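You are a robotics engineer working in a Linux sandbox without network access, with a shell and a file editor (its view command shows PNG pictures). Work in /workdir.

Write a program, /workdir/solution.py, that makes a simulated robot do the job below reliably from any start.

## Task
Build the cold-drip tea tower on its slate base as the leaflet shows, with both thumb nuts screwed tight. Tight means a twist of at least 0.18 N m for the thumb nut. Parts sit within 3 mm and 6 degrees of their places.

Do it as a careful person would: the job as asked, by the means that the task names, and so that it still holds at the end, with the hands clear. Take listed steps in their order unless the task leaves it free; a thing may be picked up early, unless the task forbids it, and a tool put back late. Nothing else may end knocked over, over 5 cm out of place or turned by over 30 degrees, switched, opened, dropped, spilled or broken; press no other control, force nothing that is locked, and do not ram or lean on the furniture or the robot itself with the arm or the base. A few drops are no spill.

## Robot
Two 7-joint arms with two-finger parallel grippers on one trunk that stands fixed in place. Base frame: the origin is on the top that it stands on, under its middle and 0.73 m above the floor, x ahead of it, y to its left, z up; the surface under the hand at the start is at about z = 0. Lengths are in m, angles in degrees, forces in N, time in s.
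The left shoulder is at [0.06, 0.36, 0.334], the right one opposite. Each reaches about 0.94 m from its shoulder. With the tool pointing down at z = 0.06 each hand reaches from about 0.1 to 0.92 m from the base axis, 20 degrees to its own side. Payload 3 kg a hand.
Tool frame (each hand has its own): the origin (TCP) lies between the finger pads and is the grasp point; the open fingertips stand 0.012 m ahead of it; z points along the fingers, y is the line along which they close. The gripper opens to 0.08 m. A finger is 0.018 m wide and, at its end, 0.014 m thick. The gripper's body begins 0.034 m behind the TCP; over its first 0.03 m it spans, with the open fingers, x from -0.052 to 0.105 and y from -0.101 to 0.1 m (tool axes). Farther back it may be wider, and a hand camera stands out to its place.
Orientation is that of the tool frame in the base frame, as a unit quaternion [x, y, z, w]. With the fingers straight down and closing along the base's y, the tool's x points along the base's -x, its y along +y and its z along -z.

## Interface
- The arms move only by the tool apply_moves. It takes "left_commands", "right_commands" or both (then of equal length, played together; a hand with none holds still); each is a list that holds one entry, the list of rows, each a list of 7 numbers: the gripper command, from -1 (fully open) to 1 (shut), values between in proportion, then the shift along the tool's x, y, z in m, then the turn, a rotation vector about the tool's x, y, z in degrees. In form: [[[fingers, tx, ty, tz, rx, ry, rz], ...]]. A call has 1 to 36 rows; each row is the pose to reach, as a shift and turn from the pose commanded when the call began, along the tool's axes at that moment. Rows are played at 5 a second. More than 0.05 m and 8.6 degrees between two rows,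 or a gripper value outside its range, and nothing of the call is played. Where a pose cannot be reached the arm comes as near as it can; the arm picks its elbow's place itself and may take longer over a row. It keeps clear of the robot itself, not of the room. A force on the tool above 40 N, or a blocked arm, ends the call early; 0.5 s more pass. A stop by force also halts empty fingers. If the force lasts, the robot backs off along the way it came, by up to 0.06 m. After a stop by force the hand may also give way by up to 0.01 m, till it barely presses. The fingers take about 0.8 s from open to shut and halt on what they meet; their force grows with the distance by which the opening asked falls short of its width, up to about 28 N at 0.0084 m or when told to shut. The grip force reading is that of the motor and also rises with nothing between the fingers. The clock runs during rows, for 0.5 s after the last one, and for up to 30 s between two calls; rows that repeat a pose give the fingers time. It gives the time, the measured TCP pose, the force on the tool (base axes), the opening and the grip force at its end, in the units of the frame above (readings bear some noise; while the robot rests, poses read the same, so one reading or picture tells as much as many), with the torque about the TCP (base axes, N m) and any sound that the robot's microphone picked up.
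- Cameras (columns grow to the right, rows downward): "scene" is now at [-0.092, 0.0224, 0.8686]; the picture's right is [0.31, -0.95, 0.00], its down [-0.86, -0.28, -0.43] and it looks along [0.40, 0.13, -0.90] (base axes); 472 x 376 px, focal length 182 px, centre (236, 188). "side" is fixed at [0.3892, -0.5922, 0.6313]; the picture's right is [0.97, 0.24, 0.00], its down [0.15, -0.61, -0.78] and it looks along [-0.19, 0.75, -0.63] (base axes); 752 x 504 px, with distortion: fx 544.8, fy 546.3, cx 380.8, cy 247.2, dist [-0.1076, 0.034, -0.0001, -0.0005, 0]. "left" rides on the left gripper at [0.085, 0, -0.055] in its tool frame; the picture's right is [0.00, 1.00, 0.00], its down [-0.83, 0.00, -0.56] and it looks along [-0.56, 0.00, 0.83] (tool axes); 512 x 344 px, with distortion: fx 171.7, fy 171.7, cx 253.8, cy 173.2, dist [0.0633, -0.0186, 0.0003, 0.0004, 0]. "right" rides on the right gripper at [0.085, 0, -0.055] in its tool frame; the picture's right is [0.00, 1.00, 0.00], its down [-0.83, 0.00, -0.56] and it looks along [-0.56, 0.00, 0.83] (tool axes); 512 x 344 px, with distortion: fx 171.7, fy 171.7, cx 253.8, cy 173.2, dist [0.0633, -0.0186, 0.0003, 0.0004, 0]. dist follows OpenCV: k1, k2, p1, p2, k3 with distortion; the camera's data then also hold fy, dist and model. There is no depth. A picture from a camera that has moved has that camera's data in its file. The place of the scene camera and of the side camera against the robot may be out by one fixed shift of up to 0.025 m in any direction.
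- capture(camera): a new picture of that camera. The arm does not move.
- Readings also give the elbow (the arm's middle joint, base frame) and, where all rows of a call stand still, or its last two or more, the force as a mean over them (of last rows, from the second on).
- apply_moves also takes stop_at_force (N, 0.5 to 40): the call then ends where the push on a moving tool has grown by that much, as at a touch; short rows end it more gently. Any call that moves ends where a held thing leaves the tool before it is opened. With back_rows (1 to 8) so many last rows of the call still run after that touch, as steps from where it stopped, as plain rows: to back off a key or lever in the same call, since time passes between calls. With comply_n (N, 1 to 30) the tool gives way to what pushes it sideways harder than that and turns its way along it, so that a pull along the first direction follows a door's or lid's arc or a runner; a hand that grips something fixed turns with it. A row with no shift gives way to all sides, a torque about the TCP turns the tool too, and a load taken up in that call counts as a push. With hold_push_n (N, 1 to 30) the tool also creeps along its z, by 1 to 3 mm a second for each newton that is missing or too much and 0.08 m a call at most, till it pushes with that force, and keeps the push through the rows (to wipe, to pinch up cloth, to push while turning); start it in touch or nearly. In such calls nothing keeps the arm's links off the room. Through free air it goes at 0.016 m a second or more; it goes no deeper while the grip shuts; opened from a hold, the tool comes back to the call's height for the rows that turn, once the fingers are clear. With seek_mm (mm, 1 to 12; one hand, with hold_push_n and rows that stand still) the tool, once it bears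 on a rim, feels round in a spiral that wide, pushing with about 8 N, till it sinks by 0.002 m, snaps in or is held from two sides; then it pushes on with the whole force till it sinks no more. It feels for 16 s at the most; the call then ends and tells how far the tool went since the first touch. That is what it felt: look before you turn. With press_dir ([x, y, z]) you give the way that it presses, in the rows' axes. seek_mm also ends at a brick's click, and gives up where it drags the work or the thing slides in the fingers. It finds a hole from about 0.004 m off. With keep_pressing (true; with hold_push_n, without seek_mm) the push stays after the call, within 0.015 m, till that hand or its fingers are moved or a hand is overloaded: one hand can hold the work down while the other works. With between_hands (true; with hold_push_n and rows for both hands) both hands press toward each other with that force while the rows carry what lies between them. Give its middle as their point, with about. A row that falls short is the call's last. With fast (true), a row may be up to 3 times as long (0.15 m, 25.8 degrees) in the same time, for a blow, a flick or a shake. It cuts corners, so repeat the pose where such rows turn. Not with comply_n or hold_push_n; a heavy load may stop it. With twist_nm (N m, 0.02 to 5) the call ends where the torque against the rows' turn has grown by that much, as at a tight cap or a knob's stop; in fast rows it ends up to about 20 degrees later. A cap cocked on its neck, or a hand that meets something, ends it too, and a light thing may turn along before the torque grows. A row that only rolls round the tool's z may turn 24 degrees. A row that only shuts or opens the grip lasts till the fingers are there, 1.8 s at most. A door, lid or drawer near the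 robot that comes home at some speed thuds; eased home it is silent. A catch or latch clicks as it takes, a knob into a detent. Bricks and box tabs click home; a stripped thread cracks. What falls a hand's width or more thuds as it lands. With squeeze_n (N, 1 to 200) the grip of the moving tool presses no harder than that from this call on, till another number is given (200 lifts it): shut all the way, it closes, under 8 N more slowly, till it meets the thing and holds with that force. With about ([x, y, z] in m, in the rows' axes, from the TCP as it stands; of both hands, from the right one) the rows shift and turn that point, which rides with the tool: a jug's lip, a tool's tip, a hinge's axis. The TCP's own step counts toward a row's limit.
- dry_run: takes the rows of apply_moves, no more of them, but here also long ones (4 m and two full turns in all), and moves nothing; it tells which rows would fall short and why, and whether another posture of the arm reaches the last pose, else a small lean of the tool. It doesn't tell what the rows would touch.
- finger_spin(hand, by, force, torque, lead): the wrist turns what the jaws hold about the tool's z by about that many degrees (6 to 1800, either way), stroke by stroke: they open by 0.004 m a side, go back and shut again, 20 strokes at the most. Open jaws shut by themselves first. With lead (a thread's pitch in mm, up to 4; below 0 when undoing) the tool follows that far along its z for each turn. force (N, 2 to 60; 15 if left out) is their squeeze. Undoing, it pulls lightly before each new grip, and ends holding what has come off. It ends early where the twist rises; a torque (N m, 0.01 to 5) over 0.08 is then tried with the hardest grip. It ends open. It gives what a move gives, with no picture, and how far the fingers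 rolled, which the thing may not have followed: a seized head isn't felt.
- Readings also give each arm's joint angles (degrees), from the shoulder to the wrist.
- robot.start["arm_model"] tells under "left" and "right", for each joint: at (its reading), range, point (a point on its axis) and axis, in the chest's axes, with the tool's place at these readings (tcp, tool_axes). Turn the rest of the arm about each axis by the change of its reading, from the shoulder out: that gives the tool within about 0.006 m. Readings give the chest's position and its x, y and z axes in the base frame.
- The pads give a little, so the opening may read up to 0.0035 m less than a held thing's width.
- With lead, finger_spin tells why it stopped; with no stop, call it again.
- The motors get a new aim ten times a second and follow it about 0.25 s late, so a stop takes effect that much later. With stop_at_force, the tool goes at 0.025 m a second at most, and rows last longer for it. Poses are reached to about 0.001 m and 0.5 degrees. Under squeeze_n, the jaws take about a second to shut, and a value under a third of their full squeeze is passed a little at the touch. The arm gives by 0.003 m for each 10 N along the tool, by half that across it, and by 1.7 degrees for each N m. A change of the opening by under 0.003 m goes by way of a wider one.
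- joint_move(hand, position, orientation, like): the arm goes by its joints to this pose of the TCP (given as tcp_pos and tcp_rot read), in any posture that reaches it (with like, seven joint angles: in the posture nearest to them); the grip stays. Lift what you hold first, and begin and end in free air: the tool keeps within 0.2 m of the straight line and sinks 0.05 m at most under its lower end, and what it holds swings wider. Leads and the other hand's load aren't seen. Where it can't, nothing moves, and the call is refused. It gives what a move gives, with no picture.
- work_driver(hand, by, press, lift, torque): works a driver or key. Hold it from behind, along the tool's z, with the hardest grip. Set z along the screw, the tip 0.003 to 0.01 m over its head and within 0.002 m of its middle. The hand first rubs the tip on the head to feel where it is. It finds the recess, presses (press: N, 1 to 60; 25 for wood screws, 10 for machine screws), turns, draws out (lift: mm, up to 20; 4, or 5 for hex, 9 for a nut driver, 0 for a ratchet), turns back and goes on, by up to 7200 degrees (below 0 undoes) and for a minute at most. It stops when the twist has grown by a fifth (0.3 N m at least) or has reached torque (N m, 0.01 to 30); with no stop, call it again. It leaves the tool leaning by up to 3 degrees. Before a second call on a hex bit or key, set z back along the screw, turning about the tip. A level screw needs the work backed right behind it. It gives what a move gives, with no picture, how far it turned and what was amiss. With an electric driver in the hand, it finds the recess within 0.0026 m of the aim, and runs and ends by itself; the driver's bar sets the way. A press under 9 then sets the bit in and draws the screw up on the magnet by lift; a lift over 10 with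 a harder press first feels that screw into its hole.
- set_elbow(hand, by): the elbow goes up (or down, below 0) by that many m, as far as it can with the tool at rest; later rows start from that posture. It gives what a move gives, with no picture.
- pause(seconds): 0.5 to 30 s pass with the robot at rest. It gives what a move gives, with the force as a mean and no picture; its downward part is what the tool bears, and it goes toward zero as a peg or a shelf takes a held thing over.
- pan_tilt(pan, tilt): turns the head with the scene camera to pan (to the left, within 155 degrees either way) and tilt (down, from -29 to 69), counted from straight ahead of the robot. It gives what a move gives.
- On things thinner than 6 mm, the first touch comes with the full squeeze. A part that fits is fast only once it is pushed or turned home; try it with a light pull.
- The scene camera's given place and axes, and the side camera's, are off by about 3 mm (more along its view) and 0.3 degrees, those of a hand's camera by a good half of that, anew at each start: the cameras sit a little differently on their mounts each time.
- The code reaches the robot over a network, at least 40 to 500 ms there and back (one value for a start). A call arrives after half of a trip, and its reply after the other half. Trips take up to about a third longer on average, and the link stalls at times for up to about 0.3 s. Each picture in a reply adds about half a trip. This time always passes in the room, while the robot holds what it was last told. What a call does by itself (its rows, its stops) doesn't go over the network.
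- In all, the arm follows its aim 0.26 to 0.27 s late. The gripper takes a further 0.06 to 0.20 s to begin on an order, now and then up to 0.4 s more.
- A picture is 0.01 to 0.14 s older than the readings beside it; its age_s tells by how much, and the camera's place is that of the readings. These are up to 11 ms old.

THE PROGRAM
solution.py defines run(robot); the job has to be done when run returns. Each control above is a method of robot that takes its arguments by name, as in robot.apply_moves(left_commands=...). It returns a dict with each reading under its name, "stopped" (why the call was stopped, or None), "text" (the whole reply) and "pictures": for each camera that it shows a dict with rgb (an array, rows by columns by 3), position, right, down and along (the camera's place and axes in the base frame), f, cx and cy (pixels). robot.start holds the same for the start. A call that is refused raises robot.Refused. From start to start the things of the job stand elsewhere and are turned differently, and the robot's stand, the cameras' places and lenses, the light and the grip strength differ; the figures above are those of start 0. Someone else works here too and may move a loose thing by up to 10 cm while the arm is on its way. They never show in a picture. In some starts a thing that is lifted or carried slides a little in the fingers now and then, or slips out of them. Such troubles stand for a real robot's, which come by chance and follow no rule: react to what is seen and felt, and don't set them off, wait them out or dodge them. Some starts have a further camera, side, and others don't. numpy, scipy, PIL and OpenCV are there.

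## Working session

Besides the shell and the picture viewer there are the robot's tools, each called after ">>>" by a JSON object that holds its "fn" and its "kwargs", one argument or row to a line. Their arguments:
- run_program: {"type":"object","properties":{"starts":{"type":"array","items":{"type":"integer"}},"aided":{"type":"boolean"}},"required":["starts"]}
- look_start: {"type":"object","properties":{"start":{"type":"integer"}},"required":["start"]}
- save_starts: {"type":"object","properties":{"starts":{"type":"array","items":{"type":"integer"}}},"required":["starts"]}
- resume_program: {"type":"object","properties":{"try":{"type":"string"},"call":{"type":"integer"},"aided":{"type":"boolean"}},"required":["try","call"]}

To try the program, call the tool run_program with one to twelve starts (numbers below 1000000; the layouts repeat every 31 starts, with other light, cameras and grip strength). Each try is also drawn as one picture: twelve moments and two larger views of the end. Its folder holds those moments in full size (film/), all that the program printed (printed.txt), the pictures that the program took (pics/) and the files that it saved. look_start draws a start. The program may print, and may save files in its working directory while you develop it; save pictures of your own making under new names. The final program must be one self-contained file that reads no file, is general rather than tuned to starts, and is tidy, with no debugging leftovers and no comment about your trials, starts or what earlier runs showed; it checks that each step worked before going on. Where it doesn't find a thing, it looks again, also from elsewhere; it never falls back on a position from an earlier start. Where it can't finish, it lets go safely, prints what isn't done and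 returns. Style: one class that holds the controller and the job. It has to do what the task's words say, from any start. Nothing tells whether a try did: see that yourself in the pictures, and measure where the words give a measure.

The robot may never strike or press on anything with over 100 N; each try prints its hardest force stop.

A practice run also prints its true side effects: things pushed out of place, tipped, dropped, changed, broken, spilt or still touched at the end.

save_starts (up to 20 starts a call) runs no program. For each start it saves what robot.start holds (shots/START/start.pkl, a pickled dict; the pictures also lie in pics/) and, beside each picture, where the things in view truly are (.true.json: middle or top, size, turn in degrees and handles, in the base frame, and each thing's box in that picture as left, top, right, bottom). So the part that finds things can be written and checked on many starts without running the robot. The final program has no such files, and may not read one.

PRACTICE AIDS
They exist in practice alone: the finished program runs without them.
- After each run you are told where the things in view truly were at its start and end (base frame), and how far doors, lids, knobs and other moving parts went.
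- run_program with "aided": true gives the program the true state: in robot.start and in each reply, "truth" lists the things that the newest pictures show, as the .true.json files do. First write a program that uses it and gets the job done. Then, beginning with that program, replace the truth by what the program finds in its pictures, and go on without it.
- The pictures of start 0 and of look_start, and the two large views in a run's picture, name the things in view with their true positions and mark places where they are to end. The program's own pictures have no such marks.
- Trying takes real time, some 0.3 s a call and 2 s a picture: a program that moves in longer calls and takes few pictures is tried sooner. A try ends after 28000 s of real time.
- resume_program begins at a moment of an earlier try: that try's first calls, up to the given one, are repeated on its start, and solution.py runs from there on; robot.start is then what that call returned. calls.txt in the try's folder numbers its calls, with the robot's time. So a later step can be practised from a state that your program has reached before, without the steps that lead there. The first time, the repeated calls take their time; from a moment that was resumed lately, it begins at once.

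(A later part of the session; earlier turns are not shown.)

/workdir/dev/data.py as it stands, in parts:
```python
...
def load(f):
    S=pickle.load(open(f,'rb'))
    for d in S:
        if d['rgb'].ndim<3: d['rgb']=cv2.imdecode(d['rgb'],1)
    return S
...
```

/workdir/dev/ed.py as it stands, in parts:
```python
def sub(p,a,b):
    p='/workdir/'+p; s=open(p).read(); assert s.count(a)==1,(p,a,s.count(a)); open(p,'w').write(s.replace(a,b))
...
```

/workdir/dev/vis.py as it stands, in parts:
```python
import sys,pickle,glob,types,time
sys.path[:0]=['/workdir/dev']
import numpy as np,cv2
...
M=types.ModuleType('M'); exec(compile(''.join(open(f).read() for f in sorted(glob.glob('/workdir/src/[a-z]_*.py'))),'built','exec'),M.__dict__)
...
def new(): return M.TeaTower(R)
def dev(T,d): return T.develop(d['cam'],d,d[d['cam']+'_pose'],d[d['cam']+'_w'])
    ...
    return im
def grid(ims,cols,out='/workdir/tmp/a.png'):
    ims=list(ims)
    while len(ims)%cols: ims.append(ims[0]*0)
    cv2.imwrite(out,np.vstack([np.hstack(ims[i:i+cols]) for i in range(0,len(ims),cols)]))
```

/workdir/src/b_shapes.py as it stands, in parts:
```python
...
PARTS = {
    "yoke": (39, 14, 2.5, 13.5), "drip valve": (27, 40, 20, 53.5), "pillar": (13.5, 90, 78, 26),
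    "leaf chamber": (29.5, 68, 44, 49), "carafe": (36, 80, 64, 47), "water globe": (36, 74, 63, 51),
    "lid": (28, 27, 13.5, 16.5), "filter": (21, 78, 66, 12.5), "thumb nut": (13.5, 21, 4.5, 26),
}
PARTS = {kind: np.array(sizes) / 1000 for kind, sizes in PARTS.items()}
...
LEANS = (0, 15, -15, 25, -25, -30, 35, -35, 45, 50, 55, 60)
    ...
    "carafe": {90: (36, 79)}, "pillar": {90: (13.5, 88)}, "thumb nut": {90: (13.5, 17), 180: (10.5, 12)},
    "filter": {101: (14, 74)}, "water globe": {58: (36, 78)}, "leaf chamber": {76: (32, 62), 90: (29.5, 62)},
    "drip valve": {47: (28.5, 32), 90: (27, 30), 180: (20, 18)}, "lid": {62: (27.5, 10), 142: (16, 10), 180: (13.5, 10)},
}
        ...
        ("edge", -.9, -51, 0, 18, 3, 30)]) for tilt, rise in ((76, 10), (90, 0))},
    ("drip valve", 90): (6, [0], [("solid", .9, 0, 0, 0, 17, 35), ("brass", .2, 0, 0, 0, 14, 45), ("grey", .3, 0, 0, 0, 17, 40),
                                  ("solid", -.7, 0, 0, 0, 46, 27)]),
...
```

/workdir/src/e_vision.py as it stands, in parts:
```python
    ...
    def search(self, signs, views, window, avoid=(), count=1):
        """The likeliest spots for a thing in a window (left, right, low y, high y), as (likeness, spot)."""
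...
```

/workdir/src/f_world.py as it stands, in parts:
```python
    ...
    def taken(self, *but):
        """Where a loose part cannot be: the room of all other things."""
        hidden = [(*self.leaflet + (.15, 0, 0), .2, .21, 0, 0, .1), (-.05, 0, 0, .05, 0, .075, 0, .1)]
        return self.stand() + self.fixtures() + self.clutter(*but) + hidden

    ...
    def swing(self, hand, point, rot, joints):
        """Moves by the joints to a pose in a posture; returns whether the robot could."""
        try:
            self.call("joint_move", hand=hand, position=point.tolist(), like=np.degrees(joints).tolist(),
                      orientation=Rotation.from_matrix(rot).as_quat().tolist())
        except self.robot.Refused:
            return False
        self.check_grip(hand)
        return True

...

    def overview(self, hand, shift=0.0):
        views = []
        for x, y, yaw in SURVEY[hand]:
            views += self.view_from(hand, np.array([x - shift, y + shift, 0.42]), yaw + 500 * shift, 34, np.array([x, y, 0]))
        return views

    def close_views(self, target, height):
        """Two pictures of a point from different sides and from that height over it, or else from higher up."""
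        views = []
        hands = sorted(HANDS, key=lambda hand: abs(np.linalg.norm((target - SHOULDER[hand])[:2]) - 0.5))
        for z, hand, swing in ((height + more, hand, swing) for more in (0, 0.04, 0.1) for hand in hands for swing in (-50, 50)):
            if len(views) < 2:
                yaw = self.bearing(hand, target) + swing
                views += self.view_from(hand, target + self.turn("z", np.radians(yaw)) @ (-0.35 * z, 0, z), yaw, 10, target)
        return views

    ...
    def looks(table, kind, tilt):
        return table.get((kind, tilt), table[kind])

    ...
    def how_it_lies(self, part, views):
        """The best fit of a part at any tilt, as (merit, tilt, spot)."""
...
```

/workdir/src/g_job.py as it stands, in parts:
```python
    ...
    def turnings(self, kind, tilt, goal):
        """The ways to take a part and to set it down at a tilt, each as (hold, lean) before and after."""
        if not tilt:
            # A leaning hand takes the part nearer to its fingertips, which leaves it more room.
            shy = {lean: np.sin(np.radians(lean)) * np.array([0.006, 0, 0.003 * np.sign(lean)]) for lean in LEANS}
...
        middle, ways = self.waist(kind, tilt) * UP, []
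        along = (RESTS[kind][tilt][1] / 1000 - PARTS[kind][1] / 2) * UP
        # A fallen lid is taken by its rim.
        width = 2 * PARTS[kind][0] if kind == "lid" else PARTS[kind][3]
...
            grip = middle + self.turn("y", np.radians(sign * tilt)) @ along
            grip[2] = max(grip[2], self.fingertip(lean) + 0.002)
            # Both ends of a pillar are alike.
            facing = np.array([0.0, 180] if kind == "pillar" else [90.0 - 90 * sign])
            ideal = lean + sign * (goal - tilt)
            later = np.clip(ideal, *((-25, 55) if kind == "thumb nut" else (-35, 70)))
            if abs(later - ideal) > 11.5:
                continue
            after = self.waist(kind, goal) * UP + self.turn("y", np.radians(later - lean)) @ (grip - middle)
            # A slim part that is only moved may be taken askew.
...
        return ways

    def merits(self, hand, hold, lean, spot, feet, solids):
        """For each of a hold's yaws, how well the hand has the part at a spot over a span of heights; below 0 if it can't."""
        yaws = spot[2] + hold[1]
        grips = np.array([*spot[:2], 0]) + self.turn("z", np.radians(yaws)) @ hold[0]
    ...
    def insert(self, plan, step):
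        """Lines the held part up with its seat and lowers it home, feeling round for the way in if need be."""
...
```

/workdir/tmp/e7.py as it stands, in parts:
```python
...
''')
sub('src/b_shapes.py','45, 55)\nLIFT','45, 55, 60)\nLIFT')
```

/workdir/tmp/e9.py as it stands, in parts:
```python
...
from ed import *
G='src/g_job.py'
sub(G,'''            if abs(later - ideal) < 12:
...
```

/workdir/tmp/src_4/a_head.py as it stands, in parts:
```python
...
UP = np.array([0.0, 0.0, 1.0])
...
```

```bash
cd /workdir && cat > tmp/e.py <<'E'
import sys; sys.path.insert(0,'/workdir/dev')
from ed import *
g='src/g_job.py'; b='src/b_shapes.py'
sub(g,"""*((-25, 55) if kind == "thumb nut" else (-35, 70)))""","""*{"thumb nut": (-25, 55), "drip valve": (-35, 55)}.get(kind, (-35, 70)))""")
sub(g,"""            # A slim part that is only moved may be taken askew.
            for skew in (0, 25, -25, 45, -45) if goal == tilt < 180 and width < 0.03 else (0,):
""","""            # A part that is only moved may be taken askew, a slim one more so.
            for skew in (0, 25, -25, 45, -45)[:5 if width < 0.03 else 3] if goal == tilt < 180 and kind != "lid" else (0,):
""")
sub(g,"""later)))
        return ways""","""later)))
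        if 70 < goal == tilt < 100 and kind in ("drip valve", "leaf chamber"):
            # These two are short enough to be taken by their ends.
            hold = middle + 0.016 * UP, np.array([90.0, 270]), PARTS[kind][1]
            ways += [((hold, lean),) * 2 for lean in LEANS]
        return ways""")
sub(b,'90: (29.5, 62)},','90: (29.5, 62), 180: (34, 6)},')
sub(b,'180: (20, 18)}','180: (20, 14)}')
sub(b,"""    ("drip valve", 90): (6""","""    ("leaf chamber", 180): (4, [0], [("cork", .7, 0, 0, 0, 27.5, 43), ("cork", -.8, 0, 0, 0, 39, 43), ("edge", .7, 0, 0, 0, 23, 66),
                                     ("wood", -.6, 0, 0, 0, 12, 43), ("grey", -.6, 0, 0, 0, 20, 40)]),
    ("drip valve", 90): (6""")
E
python3 tmp/e.py
cat > tmp/f4.py <<'E'
import sys; sys.path[:0]=['/workdir/dev','/workdir/tmp']
from vis import *
np.set_printoptions(legacy="1.25")
T=new(); kind='leaf chamber'; ims=[]
for run in ('035_start2','034_start12','035_start9'):
  S=load(f'/workdir/runs/{run}/shots.pkl')
  for i,d in enumerate(S):
    if 'close_views' in d['who'] and 'close_views' not in S[i-1]['who']:
        ts=[t for t in d['truth'] if t['name']==kind and np.linalg.norm(np.subtract(t['centre'],d['position'])[:2])<.16 and t['tilt'] in (0,180)]
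        if not ts: continue
        t=ts[0]; c=np.array(t['centre']); T.__dict__.update(d['belief']); T.loose=[p for p in T.loose if p['kind']!=kind]; part=dict(kind=kind,spot=c*(1,1,0),tilt=0)
        V=[dev(T,x) for x in S[i:i+2]]; print('==',run,i,t['tilt'])
        O=[dev(T,x) for x in S[max(i-8,0):i] if 'overview' in x['who']]
        for tilt in (0,76,90,180) if len(O)>3 else ():
            r=T.search(T.looks(M.SIGNS,kind,tilt),O,M.WHOLE_TABLE,T.taken(part),2)
            print('   survey',tilt,[(round(a,2),np.round((b[:2]-c[:2])*1000).tolist()) for a,b in r])
        L=[]; T.note=lambda w,*a: L.append(a) if w=='lies' else None
        m,tilt,spot=T.how_it_lies(part,V); print('   lies',round(m,2),tilt,np.round((spot[:2]-c[:2])*1000,1))
        for tl in sorted({a[1] for a in L}):
            z=sorted([a for a in L if a[1]==tl],key=lambda a:-a[2]*a[3]); print('       ',tl,[(round(a[2],2),round(a[3],2)) for a in z[:2]])
E
export OMP_NUM_THREADS=1; timeout 500 python3 tmp/fall5.py 1 24 "drip valve" > tmp/p1.txt & python3 tmp/f4.py; timeout 400 python3 tmp/fall5.py 2 24 "leaf chamber"; wait; cat tmp/p1.txt
```

```text
== 035_start2 102 180
   survey 0 [(0.39, [-32.0, 11.0]), (0.33, [-11.0, 30.0])]
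   survey 76 [(0.53, [106.0, 716.0]), (0.48, [36.0, -2.0])]
   survey 90 [(0.51, [102.0, 703.0]), (0.48, [70.0, -36.0])]
   survey 180 [(0.9, [3.0, -4.0]), (0.49, [31.0, -40.0])]
   lies 0.53 180 [ 1.2 -0.6]
        0 [(0.37, 0.69)]
        76 [(0.18, 0.31), (0.18, 0.31)]
        90 [(0.22, 0.35), (0.22, 0.35)]
        180 [(0.58, 0.91)]
== 035_start9 66 0
   lies 0.43 0 [-0.6 -0.7]
        0 [(0.52, 0.83)]
        76 [(0.14, 0.38), (0.14, 0.38)]
        90 [(0.24, 0.48), (0.25, 0.39)]
        180 [(0.19, 0.64)]
== 035_start9 82 0
   survey 0 [(0.89, [-0.0, -0.0]), (0.34, [243.0, -359.0])]
   survey 76 [(0.46, [360.0, -52.0]), (0.46, [-1.0, -0.0])]
   survey 90 [(0.45, [-1.0, 5.0]), (0.41, [412.0, -46.0])]
   survey 180 [(0.68, [1.0, -1.0]), (0.47, [-300.0, 284.0])]
   lies 0.09 180 [3.7 8.5]
        0 [(0.06, 0.33)]
        76 [(0.27, 0.31), (0.27, 0.31)]
        90 [(0.21, 0.39), (0.17, 0.32)]
        180 [(0.22, 0.42)]
13 23 leaf chamber 180 [  0.37   0.17 138.83] FAIL r0>180 r0>180 r0>180 r0>180 r0>180 r0>180 r0>180  take 1.05 45s
['leaf chamber'] 23 of 24
['drip valve'] 24 of 24
```

```bash
cd /workdir && cat > tmp/e.py <<'E'
import sys; sys.path.insert(0,'/workdir/dev')
from ed import *
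g='src/g_job.py'
sub(g,"""*{"thumb nut": (-25, 55), "drip valve": (-35, 55)}.get(kind, (-35, 70)))""","""-25 if kind == "thumb nut" else -35, 55 if goal or PARTS[kind][1] < 0.05 else 70)""")
E
python3 tmp/e.py; sed -n 20,48p src/g_job.py; export OMP_NUM_THREADS=1; timeout 300 python3 tmp/kin.py 24 30 10 > tmp/p1.txt & timeout 300 python3 tmp/fall5.py 2 16 "leaf chamber" lid; wait; cat tmp/p1.txt; dev/build.sh dev/harness.py; python3 -m py_compile solution.py
```

```text
            # A leaning hand takes the part nearer to its fingertips, which leaves it more room.
            shy = {lean: np.sin(np.radians(lean)) * np.array([0.006, 0, 0.003 * np.sign(lean)]) for lean in LEANS}
            return [(((grip + shy[lean], *rest), lean),) * 2 for lean in LEANS for grip, *rest in self.holds(kind, lean)]
        middle, ways = self.waist(kind, tilt) * UP, []
        along = (RESTS[kind][tilt][1] / 1000 - PARTS[kind][1] / 2) * UP
        # A fallen lid is taken by its rim.
        width = 2 * PARTS[kind][0] if kind == "lid" else PARTS[kind][3]
        for sign, lean in ((sign, lean) for sign in (1, -1) for lean in LEANS if tilt > 120 or abs(sign * tilt - lean) < 105):
            grip = middle + self.turn("y", np.radians(sign * tilt)) @ along
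            grip[2] = max(grip[2], self.fingertip(lean) + 0.002)
            # Both ends of a pillar are alike.
            facing = np.array([0.0, 180] if kind == "pillar" else [90.0 - 90 * sign])
            ideal = lean + sign * (goal - tilt)
            later = np.clip(ideal, -25 if kind == "thumb nut" else -35, 55 if goal or PARTS[kind][1] < 0.05 else 70)
            if abs(later - ideal) > 11.5:
                continue
            after = self.waist(kind, goal) * UP + self.turn("y", np.radians(later - lean)) @ (grip - middle)
            # A part that is only moved may be taken askew, a slim one more so.
            for skew in (0, 25, -25, 45, -45)[:5 if width < 0.03 else 3] if goal == tilt < 180 and kind != "lid" else (0,):
                hold = self.turn("z", np.radians(-skew)) @ grip, facing + skew if tilt % 180 else ALL_ROUND, width
                ways.append(((hold, lean), ((after, facing if goal % 180 else ALL_ROUND, width), later)))
        if 70 < goal == tilt < 100 and kind in ("drip valve", "leaf chamber"):
            # These two are short enough to be taken by their ends.
            hold = middle + 0.016 * UP, np.array([90.0, 270]), PARTS[kind][1]
            ways += [((hold, lean),) * 2 for lean in LEANS]
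        return ways

    def merits(self, hand, hold, lean, spot, feet, solids):
        """For each of a hold's yaws, how well the hand has the part at a spot over a span of heights; below 0 if it can't."""
['leaf chamber', 'lid'] 16 of 16
24  cara:r pill:r pill:r yoke:r nut:r nut:l55>r cham:r-15 filt:r valv:l glob:r lid:l 13s
30  cara:r-15 pill:r15 pill:r yoke:r nut:r-25>r nut:r cham:l45>r filt:r valv:l15 glob:r lid:r 15s
10  cara:l55>r pill:l pill:r25 yoke:r nut:r nut:r cham:l45 nw161 nw161 nw161>r filt:l15 valv:r glob:l lid:l15 44s
```

>>> {"fn": "run_program", "kwargs": {
  "starts": [86,92,72,68,83,89,90,84,63,64,73,75],
  "aided": true
}}

```text
start 86: the program ran to its end; ended at 1131 s after 467 calls; force stops 0; side effects: none; picture: runs/036_start86/film.png
truly, at the start (base frame, m): slate base middle [0.258, 0.078, 0.07], turned -9.0 degrees; carafe middle [0.246, 0.215, 0.04], turned 76.0 degrees; pillar middle [0.49, 0.217, 0.045], turned -15.0 degrees; pillar middle [0.406, 0.14, 0.045], turned 12.0 degrees; yoke middle [0.383, 0.379, 0.007], turned 149.0 degrees; leaf chamber middle [0.063, 0.201, 0.034], turned 127.0 degrees; filter middle [0.448, -0.168, 0.039], turned -145.0 degrees; drip valve middle [0.256, -0.17, 0.02], turned -145.0 degrees; water globe middle [0.402, -0.054, 0.037], turned 6.0 degrees; globe lid middle [0.483, 0.151, 0.014], turned -13.0 degrees; thumb nut middle [0.177, 0.394, 0.011], turned 94.0 degrees; thumb nut middle [0.303, -0.038, 0.011], turned 114.0 degrees; leaflet middle [0.649, 0.063, 0.133], turned -89.0 degrees
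truly, at the end (base frame, m): slate base middle [0.257, 0.079, 0.07], turned -9.0 degrees; carafe middle [0.257, 0.079, 0.06], turned 40.0 degrees; pillar middle [0.188, 0.091, 0.065], turned -55.0 degrees; pillar middle [0.326, 0.067, 0.065], turned -85.0 degrees; yoke middle [0.257, 0.079, 0.117], turned -9.0 degrees; leaf chamber middle [0.257, 0.078, 0.138], turned 19.0 degrees; filter middle [0.257, 0.078, 0.148], turned -124.0 degrees; drip valve middle [0.256, 0.079, 0.184], turned 66.0 degrees; water globe middle [0.256, 0.079, 0.231], turned 7.0 degrees; globe lid middle [0.256, 0.078, 0.274], turned -62.0 degrees; thumb nut middle [0.188, 0.09, 0.134], turned 116.0 degrees; thumb nut middle [0.326, 0.067, 0.134], turned 174.0 degrees
The tower is built and both thumb nuts are tight.
built 11 cpu 45

start 92: the program ran to its end; ended at 1934 s after 824 calls; force stops 0; side effects: none; picture: runs/036_start92/film.png
truly, at the start (base frame, m): slate base middle [0.242, 0.077, 0.07], turned 6.0 degrees; carafe middle [0.284, 0.343, 0.04], turned 154.0 degrees; pillar middle [0.261, 0.185, 0.045], turned 38.0 degrees; pillar middle [0.186, -0.068, 0.045], turned 24.0 degrees; yoke middle [0.437, 0.326, 0.007], turned -75.0 degrees; leaf chamber middle [0.227, 0.471, 0.034], turned -82.0 degrees; filter middle [0.48, 0.145, 0.039], turned -142.0 degrees; drip valve middle [0.357, -0.258, 0.02], turned -5.0 degrees; water globe middle [0.458, -0.172, 0.037], turned 88.0 degrees; globe lid middle [0.46, -0.061, 0.014], turned 164.0 degrees; thumb nut middle [0.057, 0.229, 0.011], turned -169.0 degrees; thumb nut middle [0.341, -0.069, 0.011], turned 166.0 degrees; leaflet middle [0.632, 0.11, 0.133], turned -90.0 degrees
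truly, at the end (base frame, m): slate base middle [0.243, 0.077, 0.07], turned 5.0 degrees; carafe middle [0.243, 0.077, 0.06], turned 78.0 degrees; pillar middle [0.312, 0.083, 0.065], turned -23.0 degrees; pillar middle [0.174, 0.071, 0.065], turned -21.0 degrees; yoke middle [0.243, 0.077, 0.117], turned -175.0 degrees; leaf chamber middle [0.243, 0.078, 0.138], turned 124.0 degrees; filter middle [0.243, 0.078, 0.148], turned -97.0 degrees; drip valve middle [0.243, 0.078, 0.184], turned 41.0 degrees; water globe middle [0.243, 0.077, 0.231], turned 123.0 degrees; globe lid middle [0.243, 0.076, 0.274], turned -131.0 degrees; thumb nut middle [0.313, 0.083, 0.134], turned -105.0 degrees; thumb nut middle [0.173, 0.071, 0.134], turned -116.0 degrees
Setback: the base is not where it was
Setback: the base is not where it was
Setback: the thumb nut was in the fingers' way
Setback: the right hand did not get through
Setback: the left hand did not get through
Setback: the right hand did not get through
The tower is built and both thumb nuts are tight.
built 11 cpu 121

start 72: the program ran to its end; ended at 2257 s after 891 calls; force stops 0; side effects: none; picture: runs/036_start72/film.png
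truly, at the start (base frame, m): slate base middle [0.215, 0.076, 0.07], turned 108.0 degrees; carafe middle [0.21, 0.345, 0.04], turned 107.0 degrees; pillar middle [0.272, -0.074, 0.045], turned -137.0 degrees; pillar middle [0.225, -0.137, 0.045], turned -34.0 degrees; yoke middle [0.427, 0.197, 0.007], turned -90.0 degrees; leaf chamber middle [-0.012, 0.197, 0.034], turned -91.0 degrees; filter middle [0.206, -0.244, 0.039], turned -90.0 degrees; drip valve middle [0.416, 0.048, 0.02], turned 18.0 degrees; water globe middle [0.356, -0.228, 0.037], turned -61.0 degrees; globe lid middle [0.089, -0.171, 0.014], turned 56.0 degrees; thumb nut middle [0.313, 0.255, 0.011], turned 108.0 degrees; thumb nut middle [0.442, -0.092, 0.011], turned -22.0 degrees; leaflet middle [0.594, -0.062, 0.133], turned -88.0 degrees
truly, at the end (base frame, m): slate base middle [0.214, 0.076, 0.07], turned 107.0 degrees; carafe middle [0.215, 0.077, 0.06], turned 157.0 degrees; pillar middle [0.235, 0.009, 0.065], turned -98.0 degrees; pillar middle [0.194, 0.143, 0.065], turned 23.0 degrees; yoke middle [0.215, 0.076, 0.117], turned -73.0 degrees; leaf chamber middle [0.215, 0.077, 0.138], turned 174.0 degrees; filter middle [0.214, 0.077, 0.148], turned -163.0 degrees; drip valve middle [0.214, 0.078, 0.184], turned 54.0 degrees; water globe middle [0.215, 0.077, 0.231], turned -63.0 degrees; globe lid middle [0.214, 0.078, 0.274], turned 18.0 degrees; thumb nut middle [0.194, 0.143, 0.134], turned 98.0 degrees; thumb nut middle [0.235, 0.009, 0.134], turned 34.0 degrees
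Setback: the carafe slipped out of the fingers
Setback: the yoke slipped out of the fingers
Setback: the leaf chamber slipped out of the fingers
Setback: the left hand did not get through
Setback: the lid slipped out of the fingers
The tower is built and both thumb nuts are tight.
built 11 cpu 162

start 68: the program ran to its end; ended at 1347 s after 550 calls; force stops 0; side effects: none; picture: runs/036_start68/film.png
truly, at the start (base frame, m): slate base middle [0.344, -0.033, 0.07], turned -84.0 degrees; carafe middle [0.204, 0.111, 0.04], turned -142.0 degrees; pillar middle [0.443, 0.109, 0.045], turned -139.0 degrees; pillar middle [0.14, -0.172, 0.045], turned 99.0 degrees; yoke middle [0.364, 0.269, 0.007], turned -56.0 degrees; leaf chamber middle [0.217, 0.289, 0.034], turned -110.0 degrees; filter middle [0.343, -0.204, 0.039], turned 91.0 degrees; drip valve middle [0.473, -0.074, 0.02], turned 42.0 degrees; water globe middle [0.409, -0.327, 0.037], turned 83.0 degrees; globe lid middle [0.054, -0.197, 0.014], turned -32.0 degrees; thumb nut middle [0.21, -0.069, 0.011], turned -180.0 degrees; thumb nut middle [0.11, -0.012, 0.011], turned -53.0 degrees; leaflet middle [0.64, -0.01, 0.133], turned -87.0 degrees
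truly, at the end (base frame, m): slate base middle [0.342, -0.032, 0.07], turned -86.0 degrees; carafe middle [0.342, -0.032, 0.06], turned -168.0 degrees; pillar middle [0.337, 0.038, 0.065], turned -113.0 degrees; pillar middle [0.348, -0.102, 0.065], turned 109.0 degrees; yoke middle [0.341, -0.032, 0.117], turned -86.0 degrees; leaf chamber middle [0.342, -0.033, 0.138], turned -126.0 degrees; filter middle [0.342, -0.034, 0.148], turned -85.0 degrees; drip valve middle [0.341, -0.032, 0.184], turned -43.0 degrees; water globe middle [0.341, -0.032, 0.231], turned 90.0 degrees; globe lid middle [0.341, -0.033, 0.274], turned 66.0 degrees; thumb nut middle [0.347, -0.102, 0.134], turned 95.0 degrees; thumb nut middle [0.336, 0.037, 0.134], turned 122.0 degrees
Setback: the lid slipped out of the fingers
The tower is built and both thumb nuts are tight.
built 11 cpu 95

start 83: the program ran to its end; ended at 1391 s after 517 calls; force stops 0; side effects: none; picture: runs/036_start83/film.png
truly, at the start (base frame, m): slate base middle [0.237, -0.038, 0.07], turned -4.0 degrees; carafe middle [0.346, 0.32, 0.04], turned 3.0 degrees; pillar middle [0.331, 0.189, 0.045], turned 34.0 degrees; pillar middle [0.498, -0.355, 0.045], turned 30.0 degrees; yoke middle [0.461, 0.171, 0.007], turned -99.0 degrees; leaf chamber middle [0.185, 0.106, 0.034], turned 78.0 degrees; filter middle [0.417, -0.292, 0.039], turned 90.0 degrees; drip valve middle [0.174, -0.276, 0.02], turned -161.0 degrees; water globe middle [0.168, -0.182, 0.037], turned -102.0 degrees; globe lid middle [0.47, -0.022, 0.014], turned 171.0 degrees; thumb nut middle [0.264, 0.325, 0.011], turned -161.0 degrees; thumb nut middle [0.421, -0.162, 0.011], turned -151.0 degrees; leaflet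 middle [0.633, 0.0, 0.133], turned -89.0 degrees
truly, at the end (base frame, m): slate base middle [0.236, -0.036, 0.07], turned -9.0 degrees; carafe middle [0.235, -0.037, 0.06], turned 149.0 degrees; pillar middle [0.167, -0.025, 0.065], turned 67.0 degrees; pillar middle [0.305, -0.047, 0.065], turned 21.0 degrees; yoke middle [0.237, -0.036, 0.117], turned 171.0 degrees; leaf chamber middle [0.237, -0.036, 0.138], turned -126.0 degrees; filter middle [0.237, -0.036, 0.148], turned 81.0 degrees; drip valve middle [0.237, -0.037, 0.184], turned 171.0 degrees; water globe middle [0.237, -0.036, 0.231], turned -16.0 degrees; globe lid middle [0.237, -0.035, 0.274], turned 113.0 degrees; thumb nut middle [0.305, -0.046, 0.134], turned -132.0 degrees; thumb nut middle [0.167, -0.025, 0.134], turned -148.0 degrees
Setback: the right hand did not get through
The tower is built and both thumb nuts are tight.
built 11 cpu 55

start 89: the program ran to its end; ended at 3144 s after 1335 calls; force stops 0; side effects: none; picture: runs/036_start89/film.png
truly, at the start (base frame, m): slate base middle [0.264, 0.238, 0.07], turned 172.0 degrees; carafe middle [0.212, 0.5, 0.04], turned -94.0 degrees; pillar middle [0.214, 0.398, 0.045], turned 5.0 degrees; pillar middle [0.466, 0.197, 0.045], turned 65.0 degrees; yoke middle [0.417, 0.438, 0.007], turned -86.0 degrees; leaf chamber middle [0.272, 0.592, 0.034], turned 179.0 degrees; filter middle [0.318, 0.036, 0.039], turned -98.0 degrees; drip valve middle [0.475, -0.053, 0.02], turned 87.0 degrees; water globe middle [0.456, 0.033, 0.037], turned 81.0 degrees; globe lid middle [0.357, -0.193, 0.014], turned -150.0 degrees; thumb nut middle [0.336, 0.429, 0.011], turned -26.0 degrees; thumb nut middle [0.228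, 0.037, 0.011], turned 73.0 degrees; leaflet middle [0.64, 0.19, 0.133], turned -93.0 degrees
truly, at the end (base frame, m): slate base middle [0.265, 0.238, 0.07], turned 171.0 degrees; carafe middle [0.265, 0.238, 0.06], turned -160.0 degrees; pillar middle [0.196, 0.248, 0.065], turned -83.0 degrees; pillar middle [0.334, 0.226, 0.065], turned 6.0 degrees; yoke middle [0.264, 0.237, 0.117], turned 171.0 degrees; leaf chamber middle [0.272, 0.592, 0.034], turned 179.0 degrees; filter middle [0.318, 0.036, 0.039], turned -98.0 degrees; drip valve middle [0.475, -0.053, 0.02], turned 87.0 degrees; water globe middle [0.456, 0.033, 0.037], turned 81.0 degrees; globe lid middle [0.357, -0.193, 0.014], turned -150.0 degrees; thumb nut middle [0.334, 0.227, 0.134], turned -88.0 degrees; thumb nut middle [0.195, 0.248, 0.142], turned 16.0 degrees
Setback: the right hand did not get through
Setback: the right hand did not get through
Setback: the pillar slipped out of the fingers
Setback: the right hand did not get through
Setback: the right hand did not get through
Setback: the right hand did not get through
Setback: the right hand did not get through
Setback: the right hand did not get through
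Setback: the right hand did not get through
Setback: the right hand did not get through
Setback: the right hand did not get through
Setback: there is no room to turn the thumb nut
Setback: there is no room to turn the thumb nut
Setback: there is no room to turn the thumb nut
Setback: there is no room to turn the thumb nut
Setback: there is no room to turn the thumb nut
Setback: there is no room to turn the thumb nut
Setback: there is no room to turn the thumb nut
Setback: there is no room to turn the thumb nut
Setback: there is no room to turn the thumb nut
Setback: there is no room to turn the thumb nut
Not done: tighten the thumb nut, fit the leaf chamber, fit the filter, fit the drip valve, fit the water globe, fit the lid
built 6 cpu 98

start 90: the program ran to its end; ended at 1241 s after 519 calls; force stops 0; side effects: none; picture: runs/036_start90/film.png
truly, at the start (base frame, m): slate base middle [0.322, 0.175, 0.07], turned -89.0 degrees; pillar middle [0.192, 0.205, 0.045], turned 147.0 degrees; pillar middle [0.372, 0.348, 0.045], turned -179.0 degrees; yoke middle [0.474, 0.428, 0.007], turned -84.0 degrees; leaf chamber middle [0.36, 0.529, 0.034], turned -55.0 degrees; filter middle [0.129, 0.112, 0.039], turned -97.0 degrees; drip valve middle [0.462, 0.096, 0.02], turned 169.0 degrees; water globe middle [0.22, -0.004, 0.037], turned 59.0 degrees; globe lid middle [0.415, -0.045, 0.014], turned -76.0 degrees; thumb nut middle [0.437, 0.206, 0.011], turned 3.0 degrees; thumb nut middle [0.332, -0.052, 0.011], turned 14.0 degrees; leaflet middle [0.645, 0.165, 0.133], turned -89.0 degrees
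truly, at the end (base frame, m): slate base middle [0.323, 0.175, 0.07], turned -90.0 degrees; carafe middle [0.323, 0.176, 0.06], turned -48.0 degrees; pillar middle [0.323, 0.105, 0.065], turned 97.0 degrees; pillar middle [0.324, 0.245, 0.065], turned 165.0 degrees; yoke middle [0.324, 0.175, 0.117], turned 90.0 degrees; leaf chamber middle [0.323, 0.176, 0.138], turned -144.0 degrees; filter middle [0.323, 0.175, 0.148], turned -113.0 degrees; drip valve middle [0.324, 0.176, 0.184], turned -161.0 degrees; water globe middle [0.323, 0.175, 0.231], turned 49.0 degrees; globe lid middle [0.324, 0.176, 0.274], turned -56.0 degrees; thumb nut middle [0.323, 0.105, 0.134], turned -116.0 degrees; thumb nut middle [0.323, 0.245, 0.134], turned -93.0 degrees
The tower is built and both thumb nuts are tight.
built 11 cpu 42

start 84: the program ran to its end; ended at 1356 s after 581 calls; force stops 0; side effects: none; picture: runs/036_start84/film.png
truly, at the start (base frame, m): slate base middle [0.215, 0.12, 0.07], turned -139.0 degrees; carafe middle [0.221, 0.483, 0.04], turned 154.0 degrees; pillar middle [0.322, 0.333, 0.045], turned 120.0 degrees; pillar middle [0.421, -0.162, 0.045], turned -150.0 degrees; yoke middle [0.429, 0.278, 0.007], turned -77.0 degrees; leaf chamber middle [0.199, 0.34, 0.034], turned -89.0 degrees; filter middle [0.192, -0.214, 0.039], turned -165.0 degrees; drip valve middle [0.453, 0.042, 0.02], turned 88.0 degrees; water globe middle [0.341, -0.146, 0.037], turned 112.0 degrees; globe lid middle [0.363, -0.283, 0.014], turned 140.0 degrees; thumb nut middle [0.138, 0.492, 0.011], turned 151.0 degrees; thumb nut middle [0.521, -0.114, 0.011], turned -51.0 degrees; leaflet middle [0.616, 0.148, 0.133], turned -89.0 degrees
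truly, at the end (base frame, m): slate base middle [0.214, 0.117, 0.07], turned -141.0 degrees; carafe middle [0.213, 0.116, 0.06], turned 173.0 degrees; pillar middle [0.16, 0.072, 0.065], turned 160.0 degrees; pillar middle [0.268, 0.161, 0.065], turned -111.0 degrees; yoke middle [0.214, 0.116, 0.117], turned -141.0 degrees; leaf chamber middle [0.214, 0.116, 0.138], turned 12.0 degrees; filter middle [0.213, 0.117, 0.148], turned 125.0 degrees; drip valve middle [0.214, 0.116, 0.184], turned 158.0 degrees; water globe middle [0.214, 0.117, 0.231], turned -179.0 degrees; globe lid middle [0.214, 0.118, 0.274], turned 109.0 degrees; thumb nut middle [0.268, 0.161, 0.134], turned 131.0 degrees; thumb nut middle [0.16, 0.072, 0.134], turned 46.0 degrees
The tower is built and both thumb nuts are tight.
built 11 cpu 54

start 63: the program ran to its end; ended at 1218 s after 478 calls; force stops 0; side effects: none; picture: runs/036_start63/film.png
truly, at the start (base frame, m): slate base middle [0.296, 0.108, 0.07], turned 90.0 degrees; carafe middle [0.121, 0.073, 0.04], turned 7.0 degrees; pillar middle [0.328, -0.049, 0.045], turned 52.0 degrees; pillar middle [0.239, -0.243, 0.045], turned 56.0 degrees; yoke middle [0.229, 0.446, 0.007], turned -100.0 degrees; leaf chamber middle [0.413, 0.025, 0.034], turned -135.0 degrees; filter middle [0.095, 0.207, 0.039], turned 161.0 degrees; drip valve middle [0.235, -0.16, 0.02], turned -64.0 degrees; water globe middle [0.35, -0.156, 0.037], turned -148.0 degrees; globe lid middle [0.498, -0.177, 0.014], turned 94.0 degrees; thumb nut middle [0.194, 0.12, 0.011], turned 116.0 degrees; thumb nut middle [0.122, -0.18, 0.011], turned 64.0 degrees; leaflet middle [0.587, 0.11, 0.133], turned -91.0 degrees
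truly, at the end (base frame, m): slate base middle [0.295, 0.109, 0.07], turned 89.0 degrees; carafe middle [0.295, 0.109, 0.06], turned -144.0 degrees; pillar middle [0.294, 0.039, 0.065], turned 32.0 degrees; pillar middle [0.296, 0.179, 0.065], turned 15.0 degrees; yoke middle [0.295, 0.109, 0.117], turned 89.0 degrees; leaf chamber middle [0.295, 0.108, 0.138], turned 154.0 degrees; filter middle [0.295, 0.107, 0.148], turned 100.0 degrees; drip valve middle [0.295, 0.109, 0.184], turned 74.0 degrees; water globe middle [0.295, 0.109, 0.231], turned -139.0 degrees; globe lid middle [0.295, 0.109, 0.274], turned 112.0 degrees; thumb nut middle [0.294, 0.039, 0.134], turned -163.0 degrees; thumb nut middle [0.296, 0.179, 0.134], turned -26.0 degrees; clay teapot middle [0.199, -1.024, 0.03], turned -50.0 degrees
The tower is built and both thumb nuts are tight.
built 11 cpu 59

start 64: the program ran to its end; ended at 1124 s after 485 calls; force stops 0; side effects: none; picture: runs/036_start64/film.png
truly, at the start (base frame, m): slate base middle [0.415, 0.029, 0.07], turned -95.0 degrees; carafe middle [0.198, 0.429, 0.04], turned 31.0 degrees; pillar middle [0.289, 0.376, 0.045], turned -99.0 degrees; pillar middle [0.256, 0.164, 0.045], turned -118.0 degrees; yoke middle [0.467, 0.272, 0.007], turned -87.0 degrees; leaf chamber middle [0.369, 0.349, 0.034], turned 106.0 degrees; filter middle [0.239, -0.186, 0.039], turned -93.0 degrees; drip valve middle [0.581, -0.241, 0.02], turned 98.0 degrees; water globe middle [0.269, -0.038, 0.037], turned -64.0 degrees; globe lid middle [0.254, -0.293, 0.014], turned 156.0 degrees; thumb nut middle [0.111, 0.199, 0.011], turned 121.0 degrees; thumb nut middle [0.284, 0.105, 0.011], turned 59.0 degrees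; leaflet middle [0.627, 0.123, 0.133], turned -90.0 degrees
truly, at the end (base frame, m): slate base middle [0.414, 0.029, 0.07], turned -97.0 degrees; carafe middle [0.415, 0.029, 0.06], turned -60.0 degrees; pillar middle [0.423, 0.098, 0.065], turned 9.0 degrees; pillar middle [0.406, -0.041, 0.065], turned -105.0 degrees; yoke middle [0.415, 0.029, 0.117], turned -97.0 degrees; leaf chamber middle [0.415, 0.029, 0.138], turned 89.0 degrees; filter middle [0.415, 0.028, 0.148], turned -67.0 degrees; drip valve middle [0.415, 0.029, 0.184], turned 131.0 degrees; water globe middle [0.415, 0.029, 0.231], turned -82.0 degrees; globe lid middle [0.414, 0.029, 0.274], turned -130.0 degrees; thumb nut middle [0.423, 0.098, 0.134], turned 7.0 degrees; thumb nut middle [0.406, -0.041, 0.134], turned 38.0 degrees
Setback: the right hand did not get through
The tower is built and both thumb nuts are tight.
built 11 cpu 42

start 73: the program ran to its end; ended at 1155 s after 474 calls; force stops 0; side effects: none; picture: runs/036_start73/film.png
truly, at the start (base frame, m): slate base middle [0.325, -0.07, 0.07], turned -90.0 degrees; carafe middle [0.197, -0.171, 0.04], turned 108.0 degrees; pillar middle [0.316, 0.272, 0.045], turned 153.0 degrees; pillar middle [0.447, -0.197, 0.045], turned -86.0 degrees; yoke middle [0.473, 0.236, 0.007], turned -93.0 degrees; leaf chamber middle [0.112, 0.127, 0.034], turned -43.0 degrees; filter middle [0.298, -0.31, 0.039], turned -72.0 degrees; drip valve middle [0.073, -0.18, 0.02], turned -21.0 degrees; water globe middle [0.484, -0.061, 0.037], turned 88.0 degrees; globe lid middle [0.4, -0.404, 0.014], turned -143.0 degrees; thumb nut middle [0.442, 0.042, 0.011], turned 64.0 degrees; thumb nut middle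 [0.351, -0.221, 0.011], turned 53.0 degrees; leaflet middle [0.643, -0.094, 0.133], turned -90.0 degrees
truly, at the end (base frame, m): slate base middle [0.323, -0.068, 0.07], turned -92.0 degrees; carafe middle [0.322, -0.067, 0.06], turned 176.0 degrees; pillar middle [0.325, 0.002, 0.065], turned 163.0 degrees; pillar middle [0.321, -0.138, 0.065], turned -118.0 degrees; yoke middle [0.323, -0.067, 0.117], turned -92.0 degrees; leaf chamber middle [0.323, -0.068, 0.138], turned -5.0 degrees; filter middle [0.323, -0.068, 0.148], turned -34.0 degrees; drip valve middle [0.323, -0.068, 0.184], turned -123.0 degrees; water globe middle [0.322, -0.067, 0.231], turned 96.0 degrees; globe lid middle [0.323, -0.066, 0.274], turned -85.0 degrees; thumb nut middle [0.325, 0.002, 0.134], turned 25.0 degrees; thumb nut middle [0.321, -0.138, 0.134], turned 83.0 degrees
The tower is built and both thumb nuts are tight.
built 11 cpu 45

start 75: the program ran to its end; ended at 6596 s after 2947 calls; force stops 0; side effects: none; picture: runs/036_start75/film.png
truly, at the start (base frame, m): slate base middle [0.29, 0.198, 0.07], turned -84.0 degrees; carafe middle [0.365, 0.375, 0.04], turned -61.0 degrees; pillar middle [0.096, 0.167, 0.045], turned 81.0 degrees; pillar middle [0.493, 0.143, 0.045], turned 130.0 degrees; yoke middle [0.484, 0.388, 0.007], turned -93.0 degrees; leaf chamber middle [0.19, 0.561, 0.034], turned 34.0 degrees; filter middle [0.458, 0.206, 0.039], turned -156.0 degrees; drip valve middle [0.325, 0.009, 0.02], turned 35.0 degrees; water globe middle [0.463, -0.131, 0.037], turned -23.0 degrees; globe lid middle [0.245, -0.144, 0.014], turned 39.0 degrees; thumb nut middle [0.229, 0.462, 0.011], turned -33.0 degrees; thumb nut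 middle [0.191, -0.048, 0.011], turned 43.0 degrees; leaflet middle [0.644, 0.187, 0.133], turned -91.0 degrees
truly, at the end (base frame, m): slate base middle [0.29, 0.196, 0.07], turned -85.0 degrees; carafe middle [0.29, 0.197, 0.06], turned -86.0 degrees; pillar middle [0.284, 0.266, 0.065], turned 110.0 degrees; pillar middle [0.297, 0.126, 0.065], turned -101.0 degrees; yoke middle [0.29, 0.196, 0.117], turned 95.0 degrees; leaf chamber middle [0.19, 0.561, 0.034], turned 34.0 degrees; filter middle [0.458, 0.206, 0.039], turned -156.0 degrees; drip valve middle [0.325, 0.009, 0.02], turned 35.0 degrees; water globe middle [0.463, -0.131, 0.037], turned -23.0 degrees; globe lid middle [0.33, -0.195, 0.014], turned 147.0 degrees; thumb nut middle [0.401, 0.52, 0.011], turned 75.0 degrees; thumb nut middle [0.296, 0.127, 0.134], turned 154.0 degrees
Setback: the right hand did not get through
Setback: the thumb nut slipped out of the fingers
Setback: the left hand did not get through
Setback: the thumb nut slipped out of the fingers
Setback: the thumb nut slipped out of the fingers
Setback: the thumb nut slipped out of the fingers
Setback: the thumb nut slipped out of the fingers
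Setback: the thumb nut slipped out of the fingers
Setback: the thumb nut slipped out of the fingers
Setback: the thumb nut slipped out of the fingers
Setback: the thumb nut slipped out of the fingers
Not done: fit the thumb nut, fit the leaf chamber, fit the filter, fit the drip valve, fit the water globe, fit the lid
built 5 cpu 449
```

```bash
cd /workdir; for r in runs/036*; do echo == $r; grep -E "SETBACK|EXC" $r/log.txt | cut -c1-130; done
```

```text
== runs/036_start63
== runs/036_start64
 244  569.3 SETBACK the right hand did not get through
== runs/036_start68
 432 1051.0 SETBACK the lid slipped out of the fingers
== runs/036_start72
  58  152.6 SETBACK the carafe slipped out of the fingers
 265  548.9 SETBACK the yoke slipped out of the fingers
 523 1314.1 SETBACK the leaf chamber slipped out of the fingers
 774 1979.0 SETBACK the left hand did not get through
 814 2086.7 SETBACK the lid slipped out of the fingers
== runs/036_start73
== runs/036_start75
 114  288.4 SETBACK the right hand did not get through
 320  854.9 SETBACK the thumb nut slipped out of the fingers
 373 1012.9 SETBACK the left hand did not get through
 542 1422.4 SETBACK the thumb nut slipped out of the fingers
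 915 2229.8 SETBACK the thumb nut slipped out of the fingers
 988 2400.8 SETBACK the thumb nut slipped out of the fingers
1885 4306.2 SETBACK the thumb nut slipped out of the fingers
2236 5054.9 SETBACK the thumb nut slipped out of the fingers
2312 5230.7 SETBACK the thumb nut slipped out of the fingers
2784 6247.3 SETBACK the thumb nut slipped out of the fingers
2935 6583.5 SETBACK the thumb nut slipped out of the fingers
== runs/036_start83
 272  759.1 SETBACK the right hand did not get through
== runs/036_start84
== runs/036_start86
== runs/036_start89
 103  274.0 SETBACK the right hand did not get through
 281  603.9 SETBACK the right hand did not get through
 346  768.0 SETBACK the pillar slipped out of the fingers
 414  942.3 SETBACK the right hand did not get through
 489 1131.0 SETBACK the right hand did not get through
 688 1670.7 SETBACK the right hand did not get through
 753 1810.1 SETBACK the right hand did not get through
 816 1954.0 SETBACK the right hand did not get through
 880 2098.3 SETBACK the right hand did not get through
 945 2237.5 SETBACK the right hand did not get through
1009 2374.7 SETBACK the right hand did not get through
1076 2506.4 SETBACK there is no room to turn the thumb nut
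1103 2578.1 SETBACK there is no room to turn the thumb nut
1131 2648.1 SETBACK there is no room to turn the thumb nut
1159 2717.5 SETBACK there is no room to turn the thumb nut
1187 2787.9 SETBACK there is no room to turn the thumb nut
1214 2855.1 SETBACK there is no room to turn the thumb nut
1241 2922.3 SETBACK there is no room to turn the thumb nut
1269 2991.2 SETBACK there is no room to turn the thumb nut
1297 3060.1 SETBACK there is no room to turn the thumb nut
1324 3127.4 SETBACK there is no room to turn the thumb nut
== runs/036_start90
== runs/036_start92
  76  192.0 SETBACK the base is not where it was
 146  367.3 SETBACK the base is not where it was
 295  658.2 SETBACK the thumb nut was in the fingers' way
 344  773.7 SETBACK the right hand did not get through
 395  918.5 SETBACK the left hand did not get through
 432 1011.4 SETBACK the right hand did not get through
```

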